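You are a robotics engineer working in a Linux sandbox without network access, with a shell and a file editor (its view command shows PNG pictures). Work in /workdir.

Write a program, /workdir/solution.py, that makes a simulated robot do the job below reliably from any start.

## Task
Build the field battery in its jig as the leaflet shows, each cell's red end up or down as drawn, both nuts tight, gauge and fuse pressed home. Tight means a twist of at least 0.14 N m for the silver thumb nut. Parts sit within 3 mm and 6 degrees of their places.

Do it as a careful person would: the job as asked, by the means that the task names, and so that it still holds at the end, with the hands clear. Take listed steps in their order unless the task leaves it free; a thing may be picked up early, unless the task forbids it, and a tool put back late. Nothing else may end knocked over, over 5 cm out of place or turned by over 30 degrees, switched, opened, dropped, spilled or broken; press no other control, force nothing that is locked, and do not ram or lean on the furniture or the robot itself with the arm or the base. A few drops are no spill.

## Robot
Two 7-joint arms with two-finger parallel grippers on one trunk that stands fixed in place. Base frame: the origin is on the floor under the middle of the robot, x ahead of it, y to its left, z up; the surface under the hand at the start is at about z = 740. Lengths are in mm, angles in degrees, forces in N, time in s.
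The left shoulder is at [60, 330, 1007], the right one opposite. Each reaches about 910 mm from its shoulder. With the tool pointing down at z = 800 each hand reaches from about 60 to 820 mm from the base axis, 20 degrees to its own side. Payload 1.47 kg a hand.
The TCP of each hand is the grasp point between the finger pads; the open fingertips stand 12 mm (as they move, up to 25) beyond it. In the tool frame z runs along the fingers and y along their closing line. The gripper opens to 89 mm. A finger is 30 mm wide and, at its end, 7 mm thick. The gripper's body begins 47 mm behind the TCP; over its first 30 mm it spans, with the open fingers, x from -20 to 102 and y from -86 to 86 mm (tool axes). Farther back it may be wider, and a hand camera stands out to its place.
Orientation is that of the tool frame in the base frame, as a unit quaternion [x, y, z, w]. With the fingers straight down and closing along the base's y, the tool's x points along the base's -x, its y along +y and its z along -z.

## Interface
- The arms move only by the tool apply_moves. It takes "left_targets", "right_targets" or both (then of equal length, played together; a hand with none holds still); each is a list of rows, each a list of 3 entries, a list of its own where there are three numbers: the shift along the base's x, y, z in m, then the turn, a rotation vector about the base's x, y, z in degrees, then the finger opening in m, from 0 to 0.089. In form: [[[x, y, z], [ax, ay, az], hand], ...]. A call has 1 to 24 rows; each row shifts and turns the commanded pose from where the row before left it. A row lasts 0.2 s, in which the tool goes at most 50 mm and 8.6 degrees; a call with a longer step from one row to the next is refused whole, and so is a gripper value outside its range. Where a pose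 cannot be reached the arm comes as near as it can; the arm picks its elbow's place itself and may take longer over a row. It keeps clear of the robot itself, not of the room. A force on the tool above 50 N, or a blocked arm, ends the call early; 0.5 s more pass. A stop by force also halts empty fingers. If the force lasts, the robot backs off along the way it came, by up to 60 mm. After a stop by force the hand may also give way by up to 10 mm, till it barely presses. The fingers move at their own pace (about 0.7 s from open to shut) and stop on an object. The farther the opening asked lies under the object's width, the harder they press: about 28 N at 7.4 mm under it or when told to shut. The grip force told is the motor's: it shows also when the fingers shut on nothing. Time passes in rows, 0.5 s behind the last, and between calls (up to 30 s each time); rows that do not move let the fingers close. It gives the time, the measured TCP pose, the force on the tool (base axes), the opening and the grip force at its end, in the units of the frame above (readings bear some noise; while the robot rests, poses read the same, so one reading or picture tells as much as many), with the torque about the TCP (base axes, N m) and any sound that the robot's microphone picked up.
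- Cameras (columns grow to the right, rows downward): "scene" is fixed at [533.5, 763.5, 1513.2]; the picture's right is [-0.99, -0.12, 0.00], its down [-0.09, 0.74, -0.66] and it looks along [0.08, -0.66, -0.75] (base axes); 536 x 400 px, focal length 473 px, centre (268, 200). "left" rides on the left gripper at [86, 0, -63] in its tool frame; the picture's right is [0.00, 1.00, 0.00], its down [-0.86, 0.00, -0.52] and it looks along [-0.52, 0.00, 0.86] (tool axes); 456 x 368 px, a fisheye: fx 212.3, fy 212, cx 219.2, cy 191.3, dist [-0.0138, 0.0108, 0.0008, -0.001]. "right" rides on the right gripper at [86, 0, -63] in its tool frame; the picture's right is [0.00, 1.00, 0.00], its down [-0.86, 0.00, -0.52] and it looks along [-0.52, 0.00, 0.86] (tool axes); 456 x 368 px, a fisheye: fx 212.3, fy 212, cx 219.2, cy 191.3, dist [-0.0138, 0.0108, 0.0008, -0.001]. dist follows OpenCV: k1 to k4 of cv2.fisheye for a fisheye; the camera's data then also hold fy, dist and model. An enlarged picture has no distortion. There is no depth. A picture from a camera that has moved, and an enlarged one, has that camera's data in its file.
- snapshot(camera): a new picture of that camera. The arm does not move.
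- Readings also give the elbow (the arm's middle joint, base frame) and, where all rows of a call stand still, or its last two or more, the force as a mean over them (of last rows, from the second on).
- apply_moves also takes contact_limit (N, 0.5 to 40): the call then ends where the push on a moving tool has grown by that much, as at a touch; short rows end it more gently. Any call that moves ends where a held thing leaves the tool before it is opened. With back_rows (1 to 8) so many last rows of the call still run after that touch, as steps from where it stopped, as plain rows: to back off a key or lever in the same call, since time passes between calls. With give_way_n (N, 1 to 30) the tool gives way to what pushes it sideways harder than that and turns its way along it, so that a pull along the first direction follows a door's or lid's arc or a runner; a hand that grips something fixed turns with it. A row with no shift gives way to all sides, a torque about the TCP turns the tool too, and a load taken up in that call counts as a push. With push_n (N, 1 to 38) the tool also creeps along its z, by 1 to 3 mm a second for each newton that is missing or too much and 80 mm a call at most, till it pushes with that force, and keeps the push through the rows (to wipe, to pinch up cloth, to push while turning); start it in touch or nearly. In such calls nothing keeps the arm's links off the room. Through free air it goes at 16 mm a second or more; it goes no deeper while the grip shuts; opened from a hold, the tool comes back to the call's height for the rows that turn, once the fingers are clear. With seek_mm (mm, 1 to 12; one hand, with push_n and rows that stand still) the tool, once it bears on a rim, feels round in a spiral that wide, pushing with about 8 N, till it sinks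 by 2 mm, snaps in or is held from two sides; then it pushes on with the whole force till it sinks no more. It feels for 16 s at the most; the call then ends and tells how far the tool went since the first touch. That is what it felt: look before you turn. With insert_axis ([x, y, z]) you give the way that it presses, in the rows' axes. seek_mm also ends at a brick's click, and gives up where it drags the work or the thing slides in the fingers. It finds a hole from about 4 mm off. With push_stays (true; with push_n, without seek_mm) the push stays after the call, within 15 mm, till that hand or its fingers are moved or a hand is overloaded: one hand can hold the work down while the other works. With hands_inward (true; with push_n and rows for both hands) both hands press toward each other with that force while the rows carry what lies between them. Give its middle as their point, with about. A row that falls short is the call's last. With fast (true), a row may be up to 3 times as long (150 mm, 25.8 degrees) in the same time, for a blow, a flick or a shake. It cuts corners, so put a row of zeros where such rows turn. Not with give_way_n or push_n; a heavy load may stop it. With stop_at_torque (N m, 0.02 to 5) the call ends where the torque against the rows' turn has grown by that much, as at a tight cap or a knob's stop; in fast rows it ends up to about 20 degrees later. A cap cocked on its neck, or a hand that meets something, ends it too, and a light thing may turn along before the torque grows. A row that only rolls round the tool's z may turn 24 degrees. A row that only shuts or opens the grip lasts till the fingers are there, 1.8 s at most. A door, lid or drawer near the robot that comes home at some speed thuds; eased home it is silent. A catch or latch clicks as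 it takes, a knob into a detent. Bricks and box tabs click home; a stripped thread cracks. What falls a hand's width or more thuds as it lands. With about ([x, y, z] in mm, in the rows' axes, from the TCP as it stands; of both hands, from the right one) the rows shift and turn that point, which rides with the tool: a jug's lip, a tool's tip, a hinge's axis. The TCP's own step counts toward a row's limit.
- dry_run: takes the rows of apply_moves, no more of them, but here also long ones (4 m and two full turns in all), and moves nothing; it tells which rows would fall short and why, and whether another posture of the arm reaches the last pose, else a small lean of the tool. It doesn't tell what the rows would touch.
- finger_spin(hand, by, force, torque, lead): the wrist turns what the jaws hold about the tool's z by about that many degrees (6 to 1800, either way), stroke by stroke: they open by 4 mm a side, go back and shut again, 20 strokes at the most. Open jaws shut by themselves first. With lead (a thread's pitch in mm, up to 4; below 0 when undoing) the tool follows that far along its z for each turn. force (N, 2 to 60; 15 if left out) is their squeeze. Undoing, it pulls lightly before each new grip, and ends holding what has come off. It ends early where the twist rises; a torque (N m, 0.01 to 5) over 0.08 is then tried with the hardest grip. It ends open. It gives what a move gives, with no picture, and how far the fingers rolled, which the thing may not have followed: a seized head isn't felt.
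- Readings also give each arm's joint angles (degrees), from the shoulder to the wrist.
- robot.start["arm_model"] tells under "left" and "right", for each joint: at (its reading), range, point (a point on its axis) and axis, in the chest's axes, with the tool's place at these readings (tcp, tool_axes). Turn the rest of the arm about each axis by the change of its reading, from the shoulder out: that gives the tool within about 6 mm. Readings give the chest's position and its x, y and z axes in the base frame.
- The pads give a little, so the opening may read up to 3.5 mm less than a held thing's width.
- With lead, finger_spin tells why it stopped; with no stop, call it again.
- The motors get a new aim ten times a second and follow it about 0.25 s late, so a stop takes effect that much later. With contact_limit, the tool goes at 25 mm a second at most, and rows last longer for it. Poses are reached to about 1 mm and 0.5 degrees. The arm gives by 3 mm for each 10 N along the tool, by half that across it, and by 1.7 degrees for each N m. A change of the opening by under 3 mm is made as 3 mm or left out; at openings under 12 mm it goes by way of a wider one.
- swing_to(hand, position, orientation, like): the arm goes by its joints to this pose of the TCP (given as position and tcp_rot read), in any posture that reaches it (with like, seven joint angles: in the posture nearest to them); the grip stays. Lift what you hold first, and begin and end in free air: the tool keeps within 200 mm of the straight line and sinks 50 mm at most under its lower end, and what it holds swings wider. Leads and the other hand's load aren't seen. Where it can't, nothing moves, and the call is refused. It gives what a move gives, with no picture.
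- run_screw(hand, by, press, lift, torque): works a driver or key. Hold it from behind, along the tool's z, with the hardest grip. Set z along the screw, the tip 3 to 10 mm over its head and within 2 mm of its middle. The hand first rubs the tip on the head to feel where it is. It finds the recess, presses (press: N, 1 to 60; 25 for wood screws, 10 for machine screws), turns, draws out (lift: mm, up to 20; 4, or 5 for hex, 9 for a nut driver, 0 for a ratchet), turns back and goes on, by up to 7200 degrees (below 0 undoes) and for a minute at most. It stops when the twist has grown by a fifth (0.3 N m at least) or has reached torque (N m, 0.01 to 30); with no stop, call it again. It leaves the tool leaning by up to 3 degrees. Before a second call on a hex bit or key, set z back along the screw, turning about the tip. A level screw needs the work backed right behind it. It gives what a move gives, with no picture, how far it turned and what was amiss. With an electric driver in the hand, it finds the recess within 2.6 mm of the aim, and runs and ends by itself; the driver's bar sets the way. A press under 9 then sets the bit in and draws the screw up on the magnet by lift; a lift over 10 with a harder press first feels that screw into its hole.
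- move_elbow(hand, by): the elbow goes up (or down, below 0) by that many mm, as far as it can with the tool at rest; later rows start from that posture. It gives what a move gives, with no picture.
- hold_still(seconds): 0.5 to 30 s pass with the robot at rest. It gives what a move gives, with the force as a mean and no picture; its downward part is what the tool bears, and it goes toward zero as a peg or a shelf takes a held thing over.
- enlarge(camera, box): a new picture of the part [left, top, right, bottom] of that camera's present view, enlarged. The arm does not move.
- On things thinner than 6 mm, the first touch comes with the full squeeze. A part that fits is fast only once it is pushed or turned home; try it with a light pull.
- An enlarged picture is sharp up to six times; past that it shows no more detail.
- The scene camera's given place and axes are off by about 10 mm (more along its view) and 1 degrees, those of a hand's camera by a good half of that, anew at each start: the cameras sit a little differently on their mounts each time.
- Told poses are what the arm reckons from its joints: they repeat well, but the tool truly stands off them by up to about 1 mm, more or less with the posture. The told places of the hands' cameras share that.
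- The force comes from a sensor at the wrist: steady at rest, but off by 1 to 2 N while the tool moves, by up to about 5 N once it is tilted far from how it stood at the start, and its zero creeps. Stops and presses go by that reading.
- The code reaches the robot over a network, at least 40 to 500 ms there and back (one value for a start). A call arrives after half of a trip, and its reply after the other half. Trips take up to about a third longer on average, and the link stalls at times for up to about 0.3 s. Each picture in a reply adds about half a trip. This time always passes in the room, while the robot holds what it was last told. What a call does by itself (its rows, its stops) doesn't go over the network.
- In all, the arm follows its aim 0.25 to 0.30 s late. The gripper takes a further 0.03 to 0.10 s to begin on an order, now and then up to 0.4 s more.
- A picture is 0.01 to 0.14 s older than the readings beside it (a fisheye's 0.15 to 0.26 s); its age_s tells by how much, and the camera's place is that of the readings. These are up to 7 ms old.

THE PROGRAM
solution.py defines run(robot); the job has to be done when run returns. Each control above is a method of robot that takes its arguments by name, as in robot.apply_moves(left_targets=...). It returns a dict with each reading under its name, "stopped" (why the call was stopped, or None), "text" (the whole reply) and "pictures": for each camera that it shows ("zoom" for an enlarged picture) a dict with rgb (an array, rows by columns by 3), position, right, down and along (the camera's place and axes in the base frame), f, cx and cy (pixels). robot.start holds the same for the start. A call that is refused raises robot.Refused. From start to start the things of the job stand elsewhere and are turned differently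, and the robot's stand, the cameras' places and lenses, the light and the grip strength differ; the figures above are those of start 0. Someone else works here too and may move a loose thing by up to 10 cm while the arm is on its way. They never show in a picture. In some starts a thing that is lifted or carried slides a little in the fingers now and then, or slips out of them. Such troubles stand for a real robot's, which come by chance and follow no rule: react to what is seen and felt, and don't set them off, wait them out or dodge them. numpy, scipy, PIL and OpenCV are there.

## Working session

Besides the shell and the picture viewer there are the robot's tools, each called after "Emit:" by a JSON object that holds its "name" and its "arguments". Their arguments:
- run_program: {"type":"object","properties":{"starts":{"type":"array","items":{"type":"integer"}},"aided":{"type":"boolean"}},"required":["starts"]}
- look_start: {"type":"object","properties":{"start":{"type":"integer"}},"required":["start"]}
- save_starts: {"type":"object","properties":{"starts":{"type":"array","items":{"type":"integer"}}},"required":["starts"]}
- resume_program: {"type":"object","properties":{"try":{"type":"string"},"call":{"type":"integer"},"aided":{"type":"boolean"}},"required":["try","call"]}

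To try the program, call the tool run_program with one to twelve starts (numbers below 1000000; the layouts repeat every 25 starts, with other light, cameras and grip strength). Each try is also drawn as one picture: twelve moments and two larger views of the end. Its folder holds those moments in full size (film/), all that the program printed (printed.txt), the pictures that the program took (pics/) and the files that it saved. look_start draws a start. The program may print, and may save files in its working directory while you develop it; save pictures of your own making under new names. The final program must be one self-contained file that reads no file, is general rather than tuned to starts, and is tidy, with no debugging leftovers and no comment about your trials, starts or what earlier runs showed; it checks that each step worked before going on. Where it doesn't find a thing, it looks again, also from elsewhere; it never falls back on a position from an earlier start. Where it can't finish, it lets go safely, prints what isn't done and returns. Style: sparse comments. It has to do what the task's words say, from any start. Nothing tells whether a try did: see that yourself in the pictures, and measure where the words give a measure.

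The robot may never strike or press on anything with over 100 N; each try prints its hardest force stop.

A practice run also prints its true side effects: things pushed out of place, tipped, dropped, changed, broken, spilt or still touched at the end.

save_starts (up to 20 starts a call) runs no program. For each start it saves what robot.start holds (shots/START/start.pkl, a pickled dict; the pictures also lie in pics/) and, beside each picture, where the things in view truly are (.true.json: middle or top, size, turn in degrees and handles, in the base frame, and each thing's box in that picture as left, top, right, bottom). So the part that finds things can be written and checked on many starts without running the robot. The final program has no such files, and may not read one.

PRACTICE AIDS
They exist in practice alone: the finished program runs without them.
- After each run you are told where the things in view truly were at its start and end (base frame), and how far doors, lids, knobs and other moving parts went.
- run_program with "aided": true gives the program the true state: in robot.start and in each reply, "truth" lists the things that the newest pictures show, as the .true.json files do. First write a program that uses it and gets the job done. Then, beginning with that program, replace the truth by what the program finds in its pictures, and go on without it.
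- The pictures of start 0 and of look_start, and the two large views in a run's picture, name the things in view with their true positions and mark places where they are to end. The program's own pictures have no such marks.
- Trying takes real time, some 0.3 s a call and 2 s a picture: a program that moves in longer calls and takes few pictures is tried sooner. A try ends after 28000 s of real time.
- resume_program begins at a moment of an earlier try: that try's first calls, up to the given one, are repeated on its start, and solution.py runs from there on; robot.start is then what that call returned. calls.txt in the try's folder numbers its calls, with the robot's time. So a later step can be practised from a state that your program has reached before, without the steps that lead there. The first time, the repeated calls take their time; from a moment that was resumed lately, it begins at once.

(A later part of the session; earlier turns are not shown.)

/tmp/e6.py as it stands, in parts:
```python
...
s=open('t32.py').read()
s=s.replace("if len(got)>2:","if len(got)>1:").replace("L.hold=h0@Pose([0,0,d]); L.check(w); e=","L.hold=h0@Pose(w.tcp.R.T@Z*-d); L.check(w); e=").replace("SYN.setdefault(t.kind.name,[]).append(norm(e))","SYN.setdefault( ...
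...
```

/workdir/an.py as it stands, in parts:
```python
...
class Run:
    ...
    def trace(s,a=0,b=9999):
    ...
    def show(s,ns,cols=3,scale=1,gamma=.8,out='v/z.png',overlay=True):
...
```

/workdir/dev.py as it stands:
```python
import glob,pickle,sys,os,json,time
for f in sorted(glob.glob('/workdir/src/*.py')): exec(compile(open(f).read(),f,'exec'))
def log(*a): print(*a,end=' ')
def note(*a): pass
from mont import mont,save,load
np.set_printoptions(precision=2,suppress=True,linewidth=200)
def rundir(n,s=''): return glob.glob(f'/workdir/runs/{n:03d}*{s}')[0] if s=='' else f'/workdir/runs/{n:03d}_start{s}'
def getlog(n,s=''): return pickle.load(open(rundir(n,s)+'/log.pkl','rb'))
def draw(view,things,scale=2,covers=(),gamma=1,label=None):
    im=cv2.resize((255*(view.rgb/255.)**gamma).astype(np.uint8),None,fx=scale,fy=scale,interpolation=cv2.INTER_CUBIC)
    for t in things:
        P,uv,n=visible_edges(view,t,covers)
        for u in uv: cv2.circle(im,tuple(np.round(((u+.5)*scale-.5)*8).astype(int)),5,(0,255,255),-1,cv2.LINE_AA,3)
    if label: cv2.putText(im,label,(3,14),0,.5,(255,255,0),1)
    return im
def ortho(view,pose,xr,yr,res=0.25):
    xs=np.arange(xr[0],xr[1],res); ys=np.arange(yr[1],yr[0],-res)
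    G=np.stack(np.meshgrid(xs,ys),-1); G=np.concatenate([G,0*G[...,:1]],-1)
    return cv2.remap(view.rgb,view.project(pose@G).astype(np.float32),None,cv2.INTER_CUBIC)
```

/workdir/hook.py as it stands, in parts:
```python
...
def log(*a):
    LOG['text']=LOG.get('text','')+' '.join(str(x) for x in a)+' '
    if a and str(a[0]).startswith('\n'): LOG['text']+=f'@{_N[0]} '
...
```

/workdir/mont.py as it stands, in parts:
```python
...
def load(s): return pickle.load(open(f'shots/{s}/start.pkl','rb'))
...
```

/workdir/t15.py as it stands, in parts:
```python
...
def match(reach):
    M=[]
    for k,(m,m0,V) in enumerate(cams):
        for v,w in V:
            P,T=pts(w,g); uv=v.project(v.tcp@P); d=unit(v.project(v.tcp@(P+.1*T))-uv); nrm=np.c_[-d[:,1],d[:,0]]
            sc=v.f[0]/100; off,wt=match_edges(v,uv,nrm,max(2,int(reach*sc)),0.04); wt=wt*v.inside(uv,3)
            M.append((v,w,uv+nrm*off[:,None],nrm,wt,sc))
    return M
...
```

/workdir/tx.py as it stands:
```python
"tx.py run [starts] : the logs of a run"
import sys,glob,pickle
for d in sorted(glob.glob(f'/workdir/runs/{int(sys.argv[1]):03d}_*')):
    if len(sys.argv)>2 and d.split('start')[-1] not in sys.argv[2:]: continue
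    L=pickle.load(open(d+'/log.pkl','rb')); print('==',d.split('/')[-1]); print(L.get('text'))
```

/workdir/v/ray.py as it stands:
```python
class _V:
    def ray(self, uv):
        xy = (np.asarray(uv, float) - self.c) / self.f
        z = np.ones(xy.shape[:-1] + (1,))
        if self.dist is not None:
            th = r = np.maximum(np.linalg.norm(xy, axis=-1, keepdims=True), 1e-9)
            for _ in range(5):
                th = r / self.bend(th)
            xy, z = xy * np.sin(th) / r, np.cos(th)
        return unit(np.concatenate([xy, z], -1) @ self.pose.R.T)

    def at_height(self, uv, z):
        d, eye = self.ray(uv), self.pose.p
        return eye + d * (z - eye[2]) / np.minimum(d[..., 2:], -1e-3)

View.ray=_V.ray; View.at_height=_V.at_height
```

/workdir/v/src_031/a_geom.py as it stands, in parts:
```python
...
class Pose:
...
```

```bash
cd /workdir; cat > t42.py <<'E'
from an import *
r=Run(31,84); r.trace(466,492)
print([n for n in r.V if 458<n<505])
for n in (470,476,480,484):
    t=r.calls[n].get('reply',{}).get('truth')
    if t: print(n,[ (x['name'],x['centre'],x.get('tilt'),x.get('yaw')) for x in t if 'lid' in x['name'] or 'frame' in x['name'] or 'block' in x['name']])
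E
python t42.py | cut -c1-250
```

```text
466 apply r 3 d=0.0,-0.1,-2.0 w=0 g=60 {'contact_limit': 3} > 497.2,26.8,767.6 F=-0.4,-0.1,-0.1 M=0.02,-0.07,-0.02 w=60.0 g=0.1 
467 apply r 1 d=0.0,0.0,0.0 w=0 g=32  > 497.2,26.9,767.7 F=-0.5,-0.2,0.5 M=-0.11,-0.07,-0.02 w=44.0 g=27.6 
468 apply r 2 d=0.0,0.0,0.0 w=0 g=32  > 497.2,26.9,767.7 F=-0.6,-0.3,-0.1 M=0.05,-0.11,-0.02 w=44.0 g=28.1 
469 enlarge
470 apply r 3 d=0.0,0.0,20.0 w=0 g=32  > 497.0,27.0,787.5 F=-0.5,-0.1,-1.2 M=0.03,-0.10,-0.02 w=44.0 g=27.5 
471 apply r 6 d=-0.2,0.2,109.1 w=0 g=32  > 497.2,26.7,897.4 F=-0.7,-0.2,-1.0 M=0.03,-0.11,-0.04 w=44.0 g=27.9 
472 apply r 7 d=130.1,-64.8,-0.1 w=0 g=32  > 627.2,-38.4,896.8 F=-0.6,-0.1,-1.1 M=0.03,-0.10,-0.03 w=44.0 g=28.2 
473 enlarge
474 apply r 2 d=80.8,17.1,-0.6 w=0 g=32  > 708.2,-21.1,895.9 F=-0.6,-0.3,-1.3 M=0.07,-0.09,-0.03 w=44.0 g=28.0 
475 apply r 8 d=0.2,1.1,-14.2 w=2 g=32  > 708.4,-19.8,882.4 F=-0.5,-0.1,-1.0 M=0.03,-0.09,-0.02 w=44.0 g=27.9 
476 apply r 8 d=-0.0,-0.0,-5.6 w=0 g=32  > 709.1,-19.7,878.8 F=-0.7,-0.1,-0.7 M=0.03,-0.09,-0.01 w=44.0 g=28.0 
477 apply r 4 d=-0.9,-0.1,3.3 w=0 g=32  > 707.6,-20.4,879.8 F=-0.5,0.0,-0.8 M=0.00,-0.06,-0.02 w=44.0 g=28.2 
478 enlarge
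479 apply r 4 d=0.4,-0.3,2.3 w=0 g=32  > 707.4,-20.6,882.2 F=-0.7,-0.1,-1.0 M=0.02,-0.11,-0.03 w=44.0 g=28.0 
480 apply r 8 d=0.2,-0.0,-5.5 w=0 g=32  > 707.8,-20.3,876.4 F=-0.5,-0.1,-1.0 M=0.03,-0.08,-0.02 w=44.0 g=27.5 
481 apply r 4 d=0.0,-0.3,-0.5 w=0 g=32  > 707.8,-20.3,876.3 F=-0.5,-0.2,-0.9 M=0.03,-0.08,-0.02 w=44.0 g=27.9 
482 apply r 6 d=-0.2,-1.0,-2.8 w=2 g=32  > 707.5,-21.5,873.9 F=-0.7,1.6,-0.4 M=0.06,-0.07,-0.03 w=44.0 g=28.8 
483 apply r 7 d=0.0,0.0,-16.1 w=0 g=32 {'contact_limit': 5} > 707.8,-21.5,872.9 F=-1.2,0.6,0.6 M=0.01,-0.09,-0.01 w=44.0 g=28.3 stopped in row 4 (right hand): the force on the tool changed by as muc
484 apply r 3 d=0.0,0.0,11.4 w=0 g=32  > 707.6,-22.1,883.7 F=-0.5,-0.2,-0.9 M=0.04,-0.09,-0.02 w=44.0 g=28.1 
485 apply r 1 d=-0.1,-0.4,12.8 w=0 g=32  > 707.6,-21.7,897.3 F=-0.7,-0.1,-0.8 M=0.02,-0.11,-0.03 w=44.0 g=28.0 
486 apply r 6 d=-80.6,-16.5,-0.1 w=0 g=32  > 626.5,-38.7,896.2 F=-0.5,-0.2,-0.9 M=0.03,-0.08,-0.02 w=44.0 g=27.7 
487 enlarge
488 apply r 2 d=80.5,17.5,0.0 w=0 g=32  > 707.7,-20.8,896.9 F=-0.6,0.2,-0.9 M=-0.01,-0.11,-0.04 w=44.0 g=27.3 
489 apply r 8 d=0.2,1.0,-14.3 w=2 g=32  > 707.7,-19.8,881.9 F=-0.4,0.0,-1.0 M=0.01,-0.08,-0.02 w=44.0 g=27.6 
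490 apply r 8 d=-0.0,-0.0,-5.3 w=0 g=32  > 707.7,-20.0,877.2 F=-0.4,-0.2,-0.9 M=0.03,-0.08,-0.02 w=44.0 g=27.9 
491 apply r 4 d=-0.1,-0.2,-0.5 w=0 g=32  > 707.7,-20.0,877.1 F=-0.5,-0.2,-0.9 M=0.04,-0.08,-0.01 w=44.0 g=27.7 
492 apply r 7 d=-0.2,-0.9,-2.9 w=2 g=32  > 706.8,-21.6,873.2 F=-0.6,-0.2,-0.8 M=0.04,-0.10,-0.02 w=44.0 g=27.7 
[460, 462, 464, 469, 473, 478, 487, 497]
470 [('orange frame', [707.0, -21.0, 809.0], 0, -103.0), ('red contact block', [720.0, 32.0, 820.0], 0, 77.0), ('blue contact block', [707.0, -21.0, 820.0], 0, -103.0), ('black contact block', [696.0, -73.0, 820.0], 0, 77.0), ('pack lid', [497.0, 27.
476 [('orange frame', [707.0, -21.0, 809.0], 0, -103.0), ('red contact block', [720.0, 31.0, 820.0], 0, 77.0), ('blue contact block', [707.0, -21.0, 820.0], 0, -103.0), ('black contact block', [696.0, -73.0, 820.0], 0, 77.0), ('pack lid', [709.0, -21
480 [('orange frame', [707.0, -21.0, 809.0], 0, -103.0), ('red contact block', [720.0, 31.0, 820.0], 0, 77.0), ('blue contact block', [707.0, -21.0, 820.0], 0, -103.0), ('black contact block', [696.0, -73.0, 820.0], 0, 77.0), ('pack lid', [707.0, -21
484 [('orange frame', [707.0, -21.0, 809.0], 0, -103.0), ('red contact block', [720.0, 31.0, 820.0], 0, 77.0), ('blue contact block', [707.0, -21.0, 820.0], 0, -103.0), ('black contact block', [696.0, -73.0, 820.0], 0, 77.0), ('pack lid', [707.0, -22
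```

```bash
cd /workdir; cat > t42.py <<'E'
from an import *
r=Run(31,84)
for n in list(range(474,485))+list(range(489,495)):
    t=r.calls[n].get('reply',{}).get('truth')
    if t: print(n,[ (x['centre'],x.get('tilt'),x.get('yaw')) for x in t if 'lid' in x['name']], r.calls[n]['reply'].get('right_position'))
r.trace(493,495)
print([m['state']['frame'] for m in r.marks if m['tag']=='survey'][0][0], Pose(*r.marks[0]['state']['frame']).yaw)
r.show([473,478],cols=2,scale=1.5)
E
python t42.py | cut -c1-250; ls runs/031_start84/ runs/031_start84/film | head -40
```

```text
474 [([708.0, -21.0, 877.0], 0, -103.0)] [708.2, -21.1, 895.9]
475 [([708.0, -21.0, 864.0], 2, -103.0)] [708.4, -19.8, 882.4]
476 [([709.0, -21.0, 860.0], 2, -103.0)] [709.1, -19.7, 878.8]
477 [([707.0, -21.0, 861.0], 2, -103.0)] [707.6, -20.4, 879.8]
478 [([707.0, -22.0, 861.0], 2, -103.0)] None
479 [([707.0, -21.0, 863.0], 2, -103.0)] [707.4, -20.6, 882.2]
480 [([707.0, -21.0, 858.0], 2, -103.0)] [707.8, -20.3, 876.4]
481 [([707.0, -21.0, 857.0], 2, -103.0)] [707.8, -20.3, 876.3]
482 [([707.0, -22.0, 855.0], 0, -103.0)] [707.5, -21.5, 873.9]
483 [([708.0, -22.0, 854.0], 0, -103.0)] [707.8, -21.5, 872.9]
484 [([707.0, -22.0, 865.0], 0, -103.0)] [707.6, -22.1, 883.7]
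489 [([707.0, -21.0, 863.0], 2, -103.0)] [707.7, -19.8, 881.9]
490 [([707.0, -21.0, 858.0], 2, -103.0)] [707.7, -20.0, 877.2]
491 [([707.0, -21.0, 858.0], 2, -103.0)] [707.7, -20.0, 877.1]
492 [([707.0, -22.0, 855.0], 0, -103.0)] [706.8, -21.6, 873.2]
493 [([707.0, -22.0, 854.0], 0, -103.0)] [707.4, -21.7, 872.8]
494 [([707.0, -22.0, 866.0], 0, -103.0)] [706.7, -21.7, 885.0]
493 apply r 6 d=0.0,0.0,-14.9 w=0 g=32 {'contact_limit': 5} > 707.4,-21.7,872.8 F=-0.7,-0.1,0.4 M=0.01,-0.10,-0.03 w=44.0 g=27.9 stopped in row 3 (right hand): the force on the tool changed by as muc
494 apply r 3 d=0.0,0.0,12.0 w=0 g=32  > 706.7,-21.7,885.0 F=-0.6,-0.3,-1.0 M=0.05,-0.11,-0.03 w=44.0 g=27.7 
495 apply r 1 d=-0.5,0.0,12.1 w=0 g=32  > 706.3,-21.8,896.4 F=-0.8,-0.2,-1.3 M=0.04,-0.12,-0.03 w=44.0 g=28.4 
[707.65 -20.49 740.  ] -102.73717199697451
runs/031_start84/:
calls.txt
film
film.png
log.pkl
pics
printed.txt
solution.py

runs/031_start84/film:
00_0s.png
01_37s.png
02_102s.png
03_195s.png
04_274s.png
05_447s.png
06_661s.png
07_1003s.png
08_1177s.png
09_1379s.png
10_1698s.png
11_1941s.png
```

View /workdir/v/z.png

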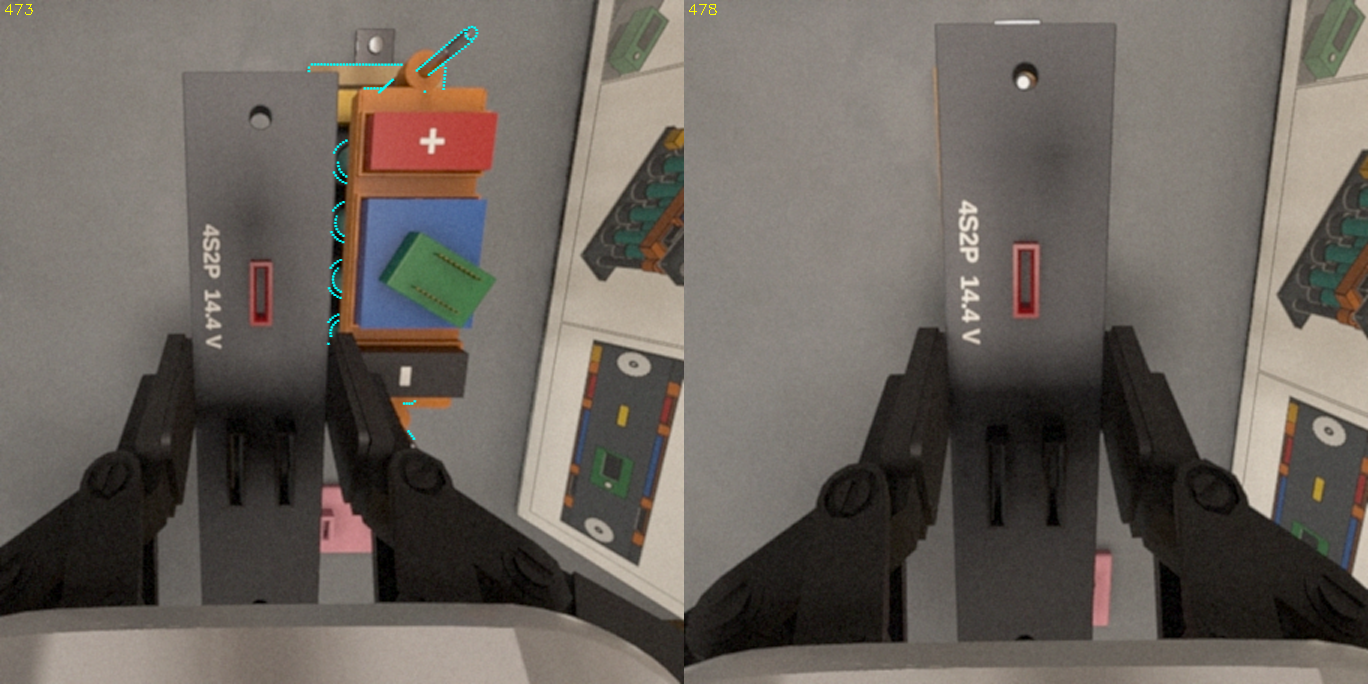

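```bash
cd /workdir; cat > t43.py <<'E'
from an import *
def tru(r,n,key):
    t=r.calls[n].get('reply',{}).get('truth') or []
    return [(x['centre'],x.get('tilt'),x.get('yaw')) for x in t if key in x['name']]
def track(r,key,a=0,b=9999):
    last=None
    for n in r.calls:
        if a<=n<=b:
            t=tru(r,n,key)
            if t and t!=last: print(n,r.calls[n]['name'][:5],t); last=t
if __name__=='__main__':
    r=Run(31,84); track(r,'gauge',60,460); r.trace(66,75)
E
python t43.py | cut -c1-220; python tx.py 31 84 | head -5 | cut -c1-400
```

```text
66 enlarge
67 apply r 4 d=0.0,0.0,-1.0 w=0 g=42 {'contact_limit': 6} > 747.0,-158.4,771.1 F=-0.2,-0.4,0.3 M=0.06,-0.03,0.03 w=42.0 g=0.1 
68 apply r 3 d=-0.1,0.0,-2.1 w=0 g=42 {'contact_limit': 3} > 747.0,-158.2,768.9 F=-0.4,-0.3,0.5 M=0.04,-0.04,0.02 w=42.0 g=0.0 
69 apply r 1 d=0.0,0.0,0.0 w=0 g=14  > 747.0,-158.2,769.0 F=-0.3,-0.4,0.6 M=0.05,-0.04,0.02 w=26.0 g=28.0 
70 apply r 2 d=0.0,0.0,0.0 w=0 g=14  > 747.0,-158.2,769.0 F=-0.3,-0.4,0.7 M=0.04,-0.03,0.01 w=26.0 g=28.0 
71 enlarge
72 apply r 3 d=0.0,0.0,20.0 w=0 g=14  > 747.0,-158.3,789.0 F=-0.3,-0.4,0.0 M=0.05,-0.04,0.01 w=26.0 g=28.2 
73 apply r 6 d=0.1,0.0,108.1 w=0 g=14  > 746.9,-158.5,897.1 F=-0.2,-0.3,0.3 M=0.04,-0.02,0.02 w=26.0 g=27.6 
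74 apply r 10 d=-247.7,39.1,-0.0 w=31 g=14  > 498.4,-119.8,896.5 F=-0.4,-0.4,0.3 M=0.03,-0.05,0.00 w=14.0 g=0.0 stopped in row 8 (right hand): the held thing left the tool; the comma
  -- trouble
75 apply r 7 d=-89.2,-12.0,90.0 w=19 g=14  > 408.5,-131.8,986.5 F=-0.6,-0.7,0.4 M=0.09,-0.06,0.04 w=14.0 g=0.1 
== 031_start84
cal 0.96 [-2.9, 1.1, -3.3] [0.3, 0.2, 0.4] cal 0.97 [-0.9, -3.6, 4.6] [0.0, -0.1, -0.6] jig 0.35 0.99 [707.7, -20.5, 740.0] [-0.0, -0.0, -102.7] rac1.63 tra2.11 fra1.85 lid1.91 blu2.39 red2.25 gau2.07 fus2.37 cel1.93 cel1.82 cel1.68 cel1.68 cel1.64 cel1.64 cel1.58 cel1.56 bla2.23 nut2.13 nut2.12 
pick gauge right 2.5 tilt 15 @57 s0.93 r1.08 s0.89 s0.86 s0.77 put down 
TROUBLE the gauge slipped out of the fingers @74 astray [1.2  1.2  1.17] (True, [139.0, -89.0, 21.0]) 
pick cell left 3.4 tilt 30 @78 s0.94 r0.33 s0.92 s0.73 s0.85 m0.90 a0.91 m0.96 a0.83 in -3.3 end 0.3 s0.84 r0.25 
```

```bash
cd /workdir; cat > t44.py <<'E'
from t43 import *
r=Run(31,77); r.trace(898,912); track(r,'fuse',880,960)
r=Run(31,74); r.trace(862,887); track(r,'gauge',850,925)
E
python t44.py | cut -c1-200; python tx.py 31 74 77 | grep -A1 "pick gauge\|pick fuse" | cut -c1-500
```

```text
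898 apply l 4 d=-0.3,0.2,-3.0 w=0 g=0  > 724.4,9.7,884.7 F=-0.7,0.2,13.6 M=0.01,0.15,0.02 w=0.0 g=17.9 
899 apply l 4 d=-0.2,0.1,-3.0 w=0 g=0  > 724.9,9.6,884.6 F=-1.2,0.4,16.1 M=0.06,0.18,0.03 w=0.0 g=18.1 
900 apply l 4 d=-0.3,0.2,-2.5 w=0 g=0  > 725.6,9.5,884.7 F=-0.5,-0.1,19.0 M=0.04,0.18,0.03 w=0.0 g=18.0 
901 apply l 4 d=-0.1,0.1,-1.7 w=0 g=0  > 726.0,9.4,884.6 F=-0.6,-0.1,19.8 M=0.06,0.18,0.04 w=0.0 g=18.0 
902 apply l 4 d=-0.2,0.1,-1.4 w=0 g=0  > 726.2,9.3,884.2 F=0.0,0.3,21.6 M=0.05,0.17,0.04 w=0.0 g=18.0 
903 apply l 4 d=0.0,0.1,-1.0 w=0 g=0  > 726.3,9.3,884.2 F=0.4,-0.7,22.3 M=0.03,0.17,0.04 w=0.0 g=17.6 
904 apply l 4 d=0.1,-0.1,-1.0 w=0 g=0  > 727.7,9.1,884.1 F=2.3,-0.6,22.3 M=0.04,0.12,0.03 w=0.0 g=17.9 
905 apply l 4 d=0.4,-0.0,-1.0 w=0 g=0  > 728.2,9.0,883.9 F=2.8,-1.1,22.1 M=0.01,0.07,0.04 w=0.0 g=18.2 
906 apply l 4 d=0.7,-0.2,-1.0 w=0 g=0  > 729.2,8.6,883.1 F=4.4,-1.6,22.1 M=-0.02,0.04,0.03 w=0.0 g=18.3 
907 apply l 4 d=1.0,-0.3,-1.0 w=0 g=0  > 730.4,8.5,882.8 F=3.2,-1.1,23.6 M=-0.01,0.09,0.04 w=0.0 g=18.0 
908 apply l 4 d=0.8,-0.2,-1.0 w=0 g=0  > 730.8,8.3,882.5 F=3.2,-0.7,24.0 M=0.01,0.09,0.04 w=0.0 g=18.4 
909 apply l 4 d=0.8,-0.1,-1.0 w=0 g=0  > 732.8,7.9,880.6 F=5.7,-2.2,22.9 M=-0.04,0.05,0.05 w=0.0 g=18.4 
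910 apply l 4 d=1.2,-0.4,-1.0 w=0 g=0  > 733.8,7.8,879.4 F=6.1,-1.9,21.9 M=-0.05,0.02,0.05 w=0.0 g=17.6 
911 apply l 9 d=7.0,-1.5,25.8 w=2 g=0  > 733.3,8.9,879.5 F=-0.3,0.0,0.0 M=-0.04,-0.03,0.03 w=0.0 g=19.5 
912 apply l 1 d=-0.5,1.1,17.3 w=0 g=0  > 733.1,9.9,896.9 F=-0.1,0.2,0.2 M=-0.07,-0.01,0.02 w=0.0 g=20.0 
880 apply [([715.0, 15.0, 848.0], 3, 77.0)]
883 apply [([715.0, 15.0, 848.0], 1, 77.0)]
892 apply [([716.0, 15.0, 848.0], 0, 77.0)]
893 apply [([716.0, 14.0, 848.0], 0, 77.0)]
894 apply [([716.0, 14.0, 848.0], 2, 77.0)]
896 apply [([716.0, 14.0, 848.0], 4, 77.0)]
897 apply [([716.0, 14.0, 848.0], 7, 77.0)]
899 apply [([717.0, 14.0, 848.0], 9, 77.0)]
900 apply [([717.0, 14.0, 848.0], 11, 77.0)]
901 apply [([717.0, 14.0, 848.0], 12, 77.0)]
902 apply [([717.0, 14.0, 848.0], 14, 77.0)]
904 apply [([718.0, 14.0, 848.0], 20, 77.0)]
905 apply [([718.0, 14.0, 848.0], 22, 77.0)]
906 apply [([719.0, 14.0, 847.0], 28, 77.0)]
907 apply [([719.0, 14.0, 847.0], 33, 77.0)]
908 apply [([719.0, 14.0, 847.0], 35, 77.0)]
909 apply [([720.0, 14.0, 847.0], 42, 77.0)]
910 apply [([720.0, 13.0, 847.0], 45, 77.0)]
911 apply [([714.0, 15.0, 849.0], 3, 76.0)]
915 apply [([714.0, 15.0, 848.0], 2, 76.0)]
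917 apply [([715.0, 15.0, 848.0], 0, 76.0)]
918 apply [([715.0, 15.0, 848.0], 1, 76.0)]
919 apply [([715.0, 15.0, 848.0], 3, 76.0)]
920 apply [([715.0, 14.0, 848.0], 6, 76.0)]
921 apply [([716.0, 14.0, 848.0], 9, 76.0)]
922 apply [([716.0, 14.0, 848.0], 10, 76.0)]
923 apply [([716.0, 14.0, 848.0], 13, 76.0)]
925 apply [([717.0, 14.0, 848.0], 17, 76.0)]
926 apply [([717.0, 14.0, 848.0], 22, 76.0)]
927 apply [([717.0, 14.0, 848.0], 23, 76.0)]
928 apply [([718.0, 14.0, 847.0], 29, 76.0)]
929 apply [([718.0, 14.0, 847.0], 33, 77.0)]
930 apply [([718.0, 14.0, 847.0], 36, 77.0)]
931 apply [([719.0, 14.0, 847.0], 41, 77.0)]
932 apply [([719.0, 13.0, 847.0], 45, 77.0)]
933 apply [([714.0, 15.0, 848.0], 4, 75.0)]
937 apply [([714.0, 15.0, 848.0], 3, 75.0)]
938 apply [([714.0, 15.0, 848.0], 2, 75.0)]
939 apply [([715.0, 15.0, 848.0], 0, 75.0)]
940 apply [([714.0, 15.0, 848.0], 0, 75.0)]
941 apply [([715.0, 14.0, 848.0], 3, 75.0)]
942 apply [([715.0, 14.0, 848.0], 7, 75.0)]
943 apply [([716.0, 14.0, 848.0], 10, 75.0)]
944 apply [([716.0, 14.0, 848.0], 11, 76.0)]
945 apply [([716.0, 14.0, 848.0], 13, 76.0)]
946 apply [([716.0, 14.0, 848.0], 14, 76.0)]
947 apply [([716.0, 14.0, 848.0], 17, 76.0)]
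948 apply [([717.0, 14.0, 848.0], 22, 76.0)]
949 apply [([717.0, 14.0, 848.0], 26, 76.0)]
950 apply [([718.0, 14.0, 847.0], 31, 77.0)]
951 apply [([718.0, 14.0, 847.0], 33, 77.0)]
952 apply [([718.0, 13.0, 847.0], 38, 77.0)]
953 apply [([719.0, 13.0, 847.0], 42, 77.0)]
954 apply [([714.0, 15.0, 848.0], 5, 76.0)]
955 apply [([714.0, 15.0, 848.0], 4, 76.0)]
862 apply r 4 d=0.3,0.1,-1.0 w=0 g=28  > 699.3,-41.6,874.0 F=-3.6,-2.5,19.0 M=0.03,-0.01,0.04 w=40.0 g=22.0 
863 apply r 7 d=4.2,1.0,18.2 w=1 g=28  > 699.3,-41.6,874.1 F=-0.9,-0.4,0.9 M=0.13,-0.11,0.01 w=40.0 g=21.4 
864 apply r 3 d=0.0,0.0,0.1 w=0 g=28  > 699.3,-41.6,874.1 F=-1.0,-0.8,0.8 M=0.14,-0.12,0.02 w=40.0 g=22.3 
865 apply r 13 d=0.0,0.0,6.2 w=0 g=28 {'contact_limit': 2.5} > 699.2,-41.7,874.2 F=-1.7,-0.8,-0.2 M=0.13,-0.13,0.02 w=40.0 g=21.6 stopped in row 5 (right hand): the force on the tool changed by as muc
866 apply r 1 d=0.1,0.1,-0.1 w=0 g=28  > 699.2,-41.7,874.2 F=-1.3,-1.0,0.3 M=0.14,-0.09,0.01 w=40.0 g=21.4 
867 apply r 1 d=0.0,0.0,0.0 w=0 g=48  > 699.3,-41.7,874.2 F=-1.2,-0.9,0.4 M=0.15,-0.16,0.02 w=48.0 g=0.1 
868 apply r 2 d=0.0,-0.1,22.3 w=0 g=48  > 698.9,-41.8,896.8 F=-1.2,-0.8,0.8 M=0.14,-0.15,0.04 w=48.0 g=0.0 
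869 enlarge
870 apply r 9 d=12.9,2.1,12.0 w=37 g=0  > 712.4,-39.3,908.1 F=-1.0,-0.9,0.7 M=0.13,-0.15,-0.01 w=0.0 g=17.6 
871 apply r 4 d=-0.1,-0.1,-12.9 w=0 g=0  > 712.3,-39.3,895.3 F=-1.0,-0.8,0.6 M=0.13,-0.14,0.00 w=0.0 g=17.8 
872 apply r 11 d=-0.0,-0.1,-16.0 w=0 g=0 {'contact_limit': 2} > 712.2,-39.3,885.5 F=-1.2,-0.9,1.2 M=0.11,-0.12,0.00 w=0.0 g=17.8 stopped in row 8 (right hand): the force on the tool changed by as muc
873 apply r 3 d=0.0,0.0,0.0 w=0 g=0  > 712.3,-39.2,885.5 F=-1.2,-1.0,1.0 M=0.13,-0.15,0.00 w=0.0 g=17.1 
874 apply r 4 d=0.0,0.0,-3.0 w=0 g=0  > 712.4,-39.2,885.5 F=-2.4,-1.6,4.2 M=0.12,-0.13,-0.01 w=0.0 g=16.4 
875 apply r 4 d=-0.2,-0.1,-3.0 w=0 g=0  > 712.5,-39.3,885.4 F=-2.1,-1.8,7.5 M=0.06,-0.06,0.02 w=0.0 g=16.1 
876 apply r 4 d=-0.2,-0.3,-3.0 w=0 g=0  > 712.5,-39.3,885.4 F=-3.0,-1.4,10.3 M=0.07,-0.02,0.01 w=0.0 g=15.7 
877 apply r 4 d=-0.4,-0.1,-3.0 w=0 g=0  > 712.6,-39.3,885.4 F=-4.8,-2.1,13.6 M=0.03,0.05,-0.01 w=0.0 g=15.9 
878 apply r 4 d=-0.9,-0.3,-3.0 w=0 g=0  > 712.5,-39.3,885.4 F=-4.5,-2.6,16.8 M=0.01,0.11,0.02 w=0.0 g=15.4 
879 apply r 4 d=-0.8,-0.4,-2.5 w=0 g=0  > 712.3,-39.4,885.4 F=-2.5,-1.4,18.0 M=0.06,0.05,-0.01 w=0.0 g=15.6 
880 apply r 4 d=-0.3,-0.1,-2.1 w=0 g=0  > 712.3,-39.4,885.4 F=-3.3,-1.8,20.3 M=0.03,0.09,-0.01 w=0.0 g=16.4 
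881 apply r 4 d=-0.5,-0.2,-1.4 w=0 g=0  > 712.2,-39.4,885.4 F=-2.8,-1.8,21.5 M=-0.01,0.07,0.00 w=0.0 g=15.6 
882 apply r 4 d=-0.4,-0.2,-1.0 w=0 g=0  > 712.2,-39.4,885.4 F=-3.1,-2.1,22.8 M=0.00,0.10,0.01 w=0.0 g=16.0 
883 apply r 4 d=-0.5,-0.3,-1.0 w=0 g=0  > 712.2,-39.5,885.4 F=-3.0,-1.2,23.6 M=0.00,0.12,-0.01 w=0.0 g=16.0 
884 apply r 4 d=-0.5,-0.1,-1.0 w=0 g=0  > 712.1,-39.5,885.4 F=-1.7,-1.1,24.1 M=0.02,0.08,-0.01 w=0.0 g=16.2 
885 apply r 4 d=-0.1,-0.0,-1.0 w=0 g=0  > 712.1,-39.5,885.4 F=-2.1,-1.3,25.1 M=0.02,0.09,-0.01 w=0.0 g=16.3 
886 apply r 9 d=4.7,2.1,24.9 w=2 g=0  > 712.1,-39.7,885.7 F=-0.9,-0.9,1.0 M=0.14,-0.16,0.00 w=0.0 g=17.8 
887 apply r 1 d=0.0,-0.2,10.2 w=0 g=0  > 712.4,-40.0,895.9 F=-1.2,-0.8,0.5 M=0.13,-0.17,0.00 w=0.0 g=17.7 
pick gauge right 3.4 tilt 15 @825 s0.98 r1.12 s0.87 s0.87 s0.91 m0.91 a0.72 m0.95 a0.90 10.8:2/2 10.0:4/2 9.5:7/3 9.4:9/4 9.0:12/3 8.6:14/2 8.0:14/3 6.7:16/4 6.7:14/1 4.1:13/1 4.1:15/1 4.1:16/1 4.0:17/1 4.0:19/3 s0.79 r-0.00 8.1:3/1 8.0:6/1 8.0:9/2 8.0:13/4 8.0:16/4 8.0:17/1 8.0:19/2 8.0:21/2 8.0:22/2 8.0:22/2 8.0:23/0 8.0:24/1 
press right 10 2.3 @886 
--
pick gauge right 4.0 tilt 15 @779 s0.93 r1.14 s0.83 s0.80 s0.72 m0.77 a0.75 m0.76 a0.89 10.6:1/0 9.4:4/1 9.1:7/3 9.0:10/3 8.3:12/2 8.2:14/3 6.8:14/1 6.6:14/1 3.6:13/1 3.6:15/2 3.6:17/2 3.5:17/1 3.5:18/1 3.5:19/2 s0.73 r0.99 5.2:3/1 5.2:6/1 5.2:10/3 5.1:13/5 5.2:16/2 5.1:18/3 5.2:19/1 5.1:21/2 5.1:22/3 5.1:23/2 5.2:23/0 5.1:25/2 
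press right 10 -0.6 @840 
pick fuse right 5.4 tilt 0 @841 s0.96 r0.31 s0.82 s0.88 s0.80 m0.82 a0.78 m0.82 a0.83 11.1:1/0 9.9:3/1 9.0:7/3 8.5:9/2 8.6:13/5 8.3:13/3 6.3:13/1 6.0:15/1 2.8:13/0 2.7:15/1 2.7:16/2 2.6:17/0 2.5:18/1 1.6:18/1 0.4:18/1 -0.4:19/1 s0.95 5.6:3/0 5.5:5/0 5.4:8/0 5.2:11/1 5.2:13/1 5.1:16/1 5.2:18/1 5.1:19/1 4.7:21/1 4.7:22/0 4.6:22/2 4.4:22/3 3.6:22/4 3.3:23/3 3.0:24/3 1.1:23/5 -0.1:22/6 
press left 15 -6.0 @911 
```

```bash
cd /workdir; cat > t44.py <<'E'
from t43 import *
r=Run(31,74)
for n in (869,922):
  for k in range(n,n-6,-1):
    t=r.calls[k].get('reply',{}).get('truth')
    if t: print(k,[(x['name'][:9],x['centre'],x.get('tilt')) for x in t]); break
r.show([869],cols=1,scale=1.2,overlay=True)
import cv2,glob
f=sorted(glob.glob('runs/031_start74/film/*'))[-1]; print(f)
E
python t44.py | cut -c1-900; python tx.py 31 74 | cut -c1-330 | tail -22 | head -16; cat runs/031_start74/printed.txt | tail -5; grep -h "press" -o runs/0*/printed.txt | wc -l; for r in 28 29 30 31; do python tx.py $r | grep -o "^press [a-z]* [0-9]* -\?[0-9.]*" | awk '{printf "%s:%s ", $3,$4}'; echo; done
```

```text
869 [('lithium c', [680.0, -70.0, 780.0], 180), ('lithium c', [719.0, -41.0, 780.0], 0), ('lithium c', [696.0, 0.0, 780.0], 180), ('lithium c', [734.0, 29.0, 780.0], 0), ('lithium c', [711.0, -77.0, 780.0], 180), ('lithium c', [704.0, 36.0, 780.0], 0), ('lithium c', [688.0, -35.0, 780.0], 0), ('lithium c', [727.0, -7.0, 780.0], 180), ('orange fr', [708.0, -21.0, 809.0], 0), ('red conta', [720.0, 32.0, 820.0], 0), ('blue cont', [708.0, -21.0, 820.0], 0), ('black con', [696.0, -73.0, 820.0], 0), ('pack lid', [707.0, -20.0, 836.0], 0), ('silver th', [726.0, 63.0, 843.0], 0), ('silver th', [689.0, -104.0, 843.0], 0), ('pack fuse', [583.0, -291.0, 743.0], 90)]
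922 [('lithium c', [680.0, -70.0, 780.0], 180), ('lithium c', [719.0, -41.0, 780.0], 0), ('lithium c', [696.0, 0.0, 780.0], 180), ('lithium c', [735.0, 29.0, 780.0], 0), ('lithium c', [711.0, -77.0, 780.0], 180), ('lithium c', [705.0, 36.0, 780.0], 0), ('lithium c', [688.0, -35.0, 780.0], 0), ('lithium c', [727.0, -7.0, 780.0], 180), ('orange fr', [708.0, -21.0, 809.0], 0), ('red conta', [720.0, 32.0, 820.0], 0), ('blue cont', [708.0, -21.0, 820.0], 0), ('black con', [696.0, -73.0, 820.0], 0), ('pack lid', [708.0, -20.0, 836.0], 0), ('silver th', [726.0, 64.0, 843.0], 0), ('silver th', [689.0, -104.0, 843.0], 0), ('pack fuse', [583.0, -291.0, 743.0], 90)]
runs/031_start74/film/11_1589s.png
TROUBLE the cell is not as it was @215 cel1.74 astray [1.24 0.93 0.9 ] (False, [-268.0, -218.0, 32.0]) 
pick cell left 1.1 tilt 0 @223 s0.97 r0.31 s0.97 s0.88 s0.86 m0.90 h0.93 h0.94 h0.91 m0.92 a0.87 m0.95 a0.66 in -4.4 end 3.5 s0.72 r0.60 
pick cell left 1.1 tilt 0 @268 s0.97 r0.37 s0.96 s0.92 s0.86 m0.90 h0.94 h0.94 h0.94 m0.81 SLID 0.92 [-0.4  0.2  0.1] [ 0. -0.  0.] a0.85 m0.81 a0.83 in -4.3 end 2.9 s0.80 r0.42 
pick frame right 3.2 tilt 20 @317 s0.99 s0.92 s0.89 s0.86 m0.97 a0.91 t0.1 t0.1 end -0.1 s0.95 
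pick red block left 5.7 tilt 20 @342 s0.96 s0.96 s0.96 s0.80 m0.92 a0.77 m0.90 a0.82 in -4.2 end -0.2 s0.90 
pick blue block right 5.5 tilt 15 @369 s0.76 s0.85 s0.84 s0.84 m0.79 a0.86 m0.73 SLID 0.86 [-0.2  0.  -0. ] [ 0. -0.  0.] a0.71 in -3.3 end 1.7 s0.69 
pick black block right 5.0 tilt 10 @397 s0.97 s0.92 s0.94 s0.90 m0.66 SLID 0.87 [-1.5  0.   1.2] [-0. -1. -0.] a0.81 m0.85 a0.76 in -2.5 end 0.6 s0.77 
pick lid right 6.0 tilt 20 @420 s0.94 s0.88 s0.92 s0.94 m0.91 a0.86 t-0.1 t0.0 end 0.9 s0.94 
pick nut left 2.9 tilt 15 @445 s0.90 s0.67 s0.62 s0.77 m0.88 a0.88 m0.85 a0.90 in -1.2 SEEK [-0.7  0.6 -0.7] end -0.7 s0.73 
pick nut left 4.1 tilt 40 @473 s0.96 s0.78 s0.78 s0.79 m0.95 a0.88 m0.95 a0.86 in -1.4 SEEK [ 0.4  0.7 -0.6] end -0.6 s0.75 
nut left 5 100 @497 s0.68 s0.70 100/1 100/1 100/1 100/2 100/1 100/1 100/0 100/1 100/1 100/2 100/1 100/1 100/2 100/1 100/2 100/0 100/0 100/2 ran 1800 
nut right 0 160 @580 s0.75 s0.73 160/2 160/3 160/2 160/3 160/2 160/2 160/3 160/2 160/3 160/2 160/2 128!/1 ran 1888 
nut left 5 110 @640 s0.69 s0.70 110/1 110/2 110/1 110/1 4!/1 ran 444 wrung 57 0.20 21.4 
nut right 0 160 @694 s0.73 s0.74 wrung 159 0.09 21.6 wrung 132 0.22 22.2 
nut left 5 110 @809 s0.73 s0.71 wrung 3 0.21 22.0 
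pick gauge right 3.4 tilt 15 @825 s0.98 r1.12 s0.87 s0.87 s0.91 m0.91 a0.72 m0.95 a0.90 10.8:2/2 10.0:4/2 9.5:7/3 9.4:9/4 9.0:12/3 8.6:14/2 8.0:14/3 6.7:16/4 6.7:14/1 4.1:13/1 4.1:15/1 4.1:16/1 4.0:17/1 4.0:19/3 s0.79 r-0.00 8.1:3/1 8.0:6/1 8.0:9/2 8.0:13/4 8.0:16/4 8.0:17/1 8.0:19/2 8.0:21/2 8.0:22/2 8.0:22/2 8.0:23/0 8.0:24/1 
GAVE UP at 16 the gauge does not go home
0
0:0.1 0:-0.2 10:0.3 15:-0.7 10:-0.1 15:-2.2 10:1.5 15:-1.0 10:0.6 15:0.1 10:0.3 15:-0.6 10:-0.0 15:-0.6 10:0.1 10:-0.7 0:-0.3 0:-1.1 

0:0.6 0:-0.2 0:-0.3 0:-0.4 0:-1.4 
10:2.3 10:2.7 10:2.6 10:-0.6 15:-6.0 15:-6.6 15:-21.2 0:0.4 0:-0.4 10:0.3 15:0.1 0:0.0 0:-0.4 10:0.3 15:-0.4 10:-0.9 15:-0.8 10:0.1 10:-0.9 
```

View /workdir/v/z.png

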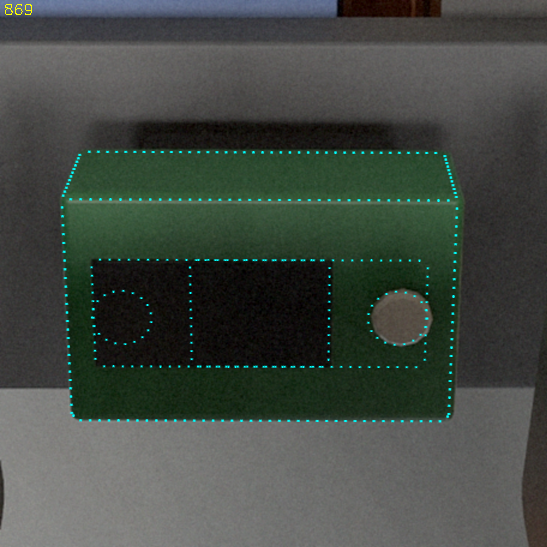

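```bash
cd /workdir; python - <<'E'
import glob,pickle,re
for d in sorted(glob.glob('/workdir/runs/02[5-9]_*')+glob.glob('/workdir/runs/03*')):
    try: T=pickle.load(open(d+'/log.pkl','rb')).get('text','')
    except: continue
    for l in T.split('\n'):
        if re.match('pick (gauge|fuse)',l) and ':' in l:
            parts=re.split(r' s[01]\.\d\d ',l[l.index(':')-5:])
            o=[]
            for p in parts[:2]:
                v=re.findall(r'(-?[\d.]+):(-?\d+)/',p)
                if v: o.append(f"{v[0][0]}>{v[-1][0]} F{max(int(b) for a,b in v)}")
            print(d[-11:].replace('start',''),l[5:10],' | '.join(o),end=' ;; ')
    print() if 'pick gauge' in T else None
E
python tx.py 31 76 | cut -c1-260 | sed -n 9,18p;  python tx.py 31 71 | cut -c1-260 | grep -A14 "@556" | head -16
```

```text
025_11 gauge 10.9>5.5 F24 ;; 025_11 fuse  11.5>4.8 F25 ;; 
025_15 gauge 10.6>7.3 F20 ;; 025_15 gauge 11.2>6.4 F24 ;; 025_15 fuse  11.7>5.3 F24 ;; 
025_20 gauge 10.6>5.6 F24 ;; 025_20 fuse  11.5>4.6 F25 ;; 
025_21 gauge 14.1>13.8 F20 ;; 025_21 gauge 14.8>13.9 F20 ;; 025_21 gauge 14.5>13.9 F20 ;; 025_21 gauge 14.5>8.4 F20 ;; 025_21 gauge 11.8>11.1 F20 ;; 025_21 gauge 11.9>11.1 F20 ;; 
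025_23 gauge 10.1>5.5 F25 ;; 025_23 fuse  57.0>15.1 F0 ;; 025_23 fuse  11.7>4.4 F25 ;; 
/025_5 gauge 10.8>5.2 F25 ;; 
/025_6 gauge 10.5>8.3 F21 ;; /025_6 gauge 11.1>5.4 F25 ;; 
/025_8 gauge 10.6>5.3 F24 ;; /025_8 fuse  11.6>5.2 F24 ;; 
028_51 gauge 10.8>3.6 F20 | 6.0>5.8 F25 ;; 028_51 fuse  11.2>-0.3 F18 | 5.8>5.0 F24 ;; 
028_52 gauge 10.9>3.7 F20 | 6.1>6.0 F25 ;; 028_52 fuse  10.9>-1.1 F18 | 5.3>4.4 F25 ;; 
028_53 gauge 10.8>4.1 F19 | 5.9>5.6 F25 ;; 028_53 fuse  10.6>2.8 F19 | 3.7>3.2 F25 ;; 
028_54 gauge 11.1>4.1 F20 | 7.2>7.1 F24 ;; 028_54 fuse  11.5>3.5 F19 | 5.2>4.2 F24 ;; 
028_60 gauge 10.7>3.5 F19 | 6.4>6.3 F24 ;; 028_60 fuse  12.2>-0.1 F19 | 6.2>5.2 F24 ;; 
028_63 gauge 10.2>1.5 F20 | 6.3>6.0 F25 ;; 028_63 fuse  11.5>3.5 F20 | 5.2>4.7 F24 ;; 
028_64 gauge 11.0>3.9 F19 | 5.9>5.8 F24 ;; 028_64 fuse  11.1>6.7 F20 ;; 028_64 fuse  11.5>3.5 F19 | 5.4>4.7 F25 ;; 
028_67 gauge 11.0>3.6 F19 | 6.0>5.8 F25 ;; 028_67 fuse  11.1>2.9 F19 | 5.2>4.4 F25 ;; 
028_68 gauge 10.4>0.2 F19 | 5.6>5.4 F24 ;; 028_68 fuse  11.2>2.6 F19 | 5.2>4.3 F24 ;; 
030_37 gauge 10.7>3.5 F20 | 6.6>6.3 F25 ;; 030_37 fuse  11.5>2.4 F19 | 5.9>5.2 F25 ;; 
030_44 gauge 10.5>3.8 F20 | 5.5>5.3 F24 ;; 
030_47 gauge 10.8>3.4 F19 | 5.5>5.2 F24 ;; 030_47 fuse  11.0>-0.4 F19 | 4.8>4.0 F24 ;; 

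031_74 gauge 10.8>4.0 F19 | 8.1>8.0 F24 ;; 
031_77 gauge 10.6>3.5 F19 | 5.2>5.1 F25 ;; 031_77 fuse  11.1>-0.4 F19 | 5.6>-0.1 F24 ;; 
031_81 gauge 11.1>3.9 F19 | 6.3>6.0 F25 ;; 031_81 fuse  10.7>2.5 F19 | 5.8>5.3 F24 ;; 

031_85 gauge 11.2>4.3 F19 | 6.2>6.1 F25 ;; 031_85 fuse  11.3>3.2 F19 | 6.0>5.2 F25 ;; 
031_87 gauge 10.9>3.8 F20 | 5.8>5.6 F25 ;; 031_87 fuse  11.1>-0.1 F18 | 5.3>4.7 F25 ;; 
031_90 gauge 11.0>3.6 F20 | 6.1>6.0 F24 ;; 031_90 fuse  11.3>2.9 F19 | 5.7>4.9 F24 ;; 
031_91 gauge 10.6>3.8 F20 | 5.1>4.9 F24 ;; 031_91 fuse  11.0>3.2 F19 | 5.1>4.2 F25 ;; 
031_92 gauge 11.4>3.9 F19 | 5.9>5.8 F24 ;; 031_92 fuse  11.0>1.3 F19 | 5.4>4.3 F25 ;; 
pick cell right 2.4 tilt 30 @197 s0.81 r0.40 s0.91 s0.87 s0.74 m0.78 h0.95 h0.95 h0.89 m0.90 a0.91 m0.92 a0.83 in -4.5 end 0.9 s0.81 r0.50 
pick cell left 2.0 tilt 10 @246 s0.97 r0.36 s0.92 s0.90 s0.76 m0.88 h0.87 h0.94 h0.85 m0.91 a0.78 m0.84 a0.87 in -3.5 end 2.3 s0.90 r1.03 
pick frame left 2.7 tilt 0 @289 s0.94 s0.97 s0.94 s0.93 m0.96 a0.95 t-0.1 t0.0 end 0.1 s0.95 
pick red block left 4.6 tilt 0 @319 s0.96 s0.91 s0.96 s0.82 m0.50 SLID 0.89 [0.3 0.  0.9] [-0. -0.  0.] a0.79 m0.88 a0.73 in -4.2 end 0.3 s0.96 
pick blue block left 4.5 tilt 0 @342 s0.98 s0.98 s0.97 s0.82 m0.80 a0.96 m0.79 a0.85 in -3.4 end 0.1 s0.97 
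pick black block left 4.6 tilt 0 @365 s0.97 s0.91 s0.90 s0.80 m0.88 a0.91 m0.91 a0.71 in -3.9 end -0.1 s0.96 
pick lid left 5.3 tilt 10 @388 s0.95 s0.87 s0.96 s0.93 m0.90 a0.90 t-0.2 t0.1 end -0.4 s0.97 
pick nut left 1.8 tilt 0 @413 s0.91 s0.68 s0.63 s0.72 m0.93 a0.78 m0.94 a0.78 in -2.0 SEEK [-0.8  0.4 -2.6] end -2.6 s0.65 
pick nut left 1.9 tilt 0 @437 s0.93 s0.67 s0.66 s0.73 
TROUBLE the nut slipped out of the fingers @451 nut2.22 nut1.67 astray [1.39 1.16 1.16] (False, [-183.0, -51.0, 6.0]) 
pick frame left 6.0 tilt 40 @556 s0.53 s0.59 s0.66 s0.67 m0.93 a0.85 t0.0 t-0.1 end 13.6 m0.93 a0.83 t0.2 t-0.2 end 14.2 m0.93 a0.81 t-0.3 t-0.1 end 2.0 s0.72 
pick red block left 5.6 tilt 20 @601 s0.96 s0.96 s0.96 s0.80 m0.94 a0.44 m0.94 a0.42 in -4.1 end 0.0 s0.96 
pick blue block right 6.1 tilt 15 @624 s0.98 s0.98 s0.98 s0.87 m0.95 a0.53 m0.96 a0.63 in -4.2 end 0.1 s0.97 
pick black block right 5.3 tilt 10 @652 s0.97 s0.96 s0.95 s0.87 m0.42 SLID 0.89 [-0.6 -0.   2.2] [-0.  0.  0.] a0.65 m0.91 a0.67 in -3.6 end -0.1 s0.80 
pick lid right 6.0 tilt 20 @675 s0.98 s0.94 s0.93 s0.96 m0.92 a0.91 t1.3 m0.91 t0.0 t1.1 m0.91 t0.2 end 0.6 s0.98 
pick nut left 2.7 tilt 15 @708 s0.91 s0.64 s0.61 s0.70 m0.85 a0.90 m0.86 a0.90 in -4.1 end 0.2 s0.65 
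pick nut left 3.6 tilt 30 @735 s0.93 s0.75 s0.72 s0.73 m0.87 a0.86 m0.93 a0.84 in -4.1 end 0.2 s0.78 
nut left 5 100 @759 s0.68 s0.66 100/1 100/1 100/1 100/1 100/1 100/0 100/1 100/1 100/0 100/0 100/2 100/2 100/2 100/1 100/0 100/0 100/1 100/0 ran 1800 
nut right 0 160 @842 s0.74 s0.80 160/2 160/1 160/0 160/0 160/0 160/1 160/0 160/0 160/2 160/0 160/2 160/2 160/3 108!/1 ran 2188 
nut left 5 110 @910 s0.70 s0.64 110/1 110/1 46!/1 ran 266 wrung 108 0.18 27.5 wrung 12 0.22 28.1 
nut right 0 160 @980 s0.80 s0.80 wrung 21 0.27 27.8 
nut left 5 110 @1002 s0.69 s0.68 wrung 9 0.22 27.7 
pick gauge right 3.7 tilt 0 @1020 s0.94 r1.15 
TROUBLE the gauge cannot be reached @1027 astray [0.86 0.84 0.8 ] (True, [124.0, 23.0, 29.0]) 
search @1032 astray [0.86 0.81 0.79] (True, [117.0, 6.0, 64.0]) astray [] None astray [0.6  0.57 0.57] (True, [148.0, 36.0, 19.0]) 
```

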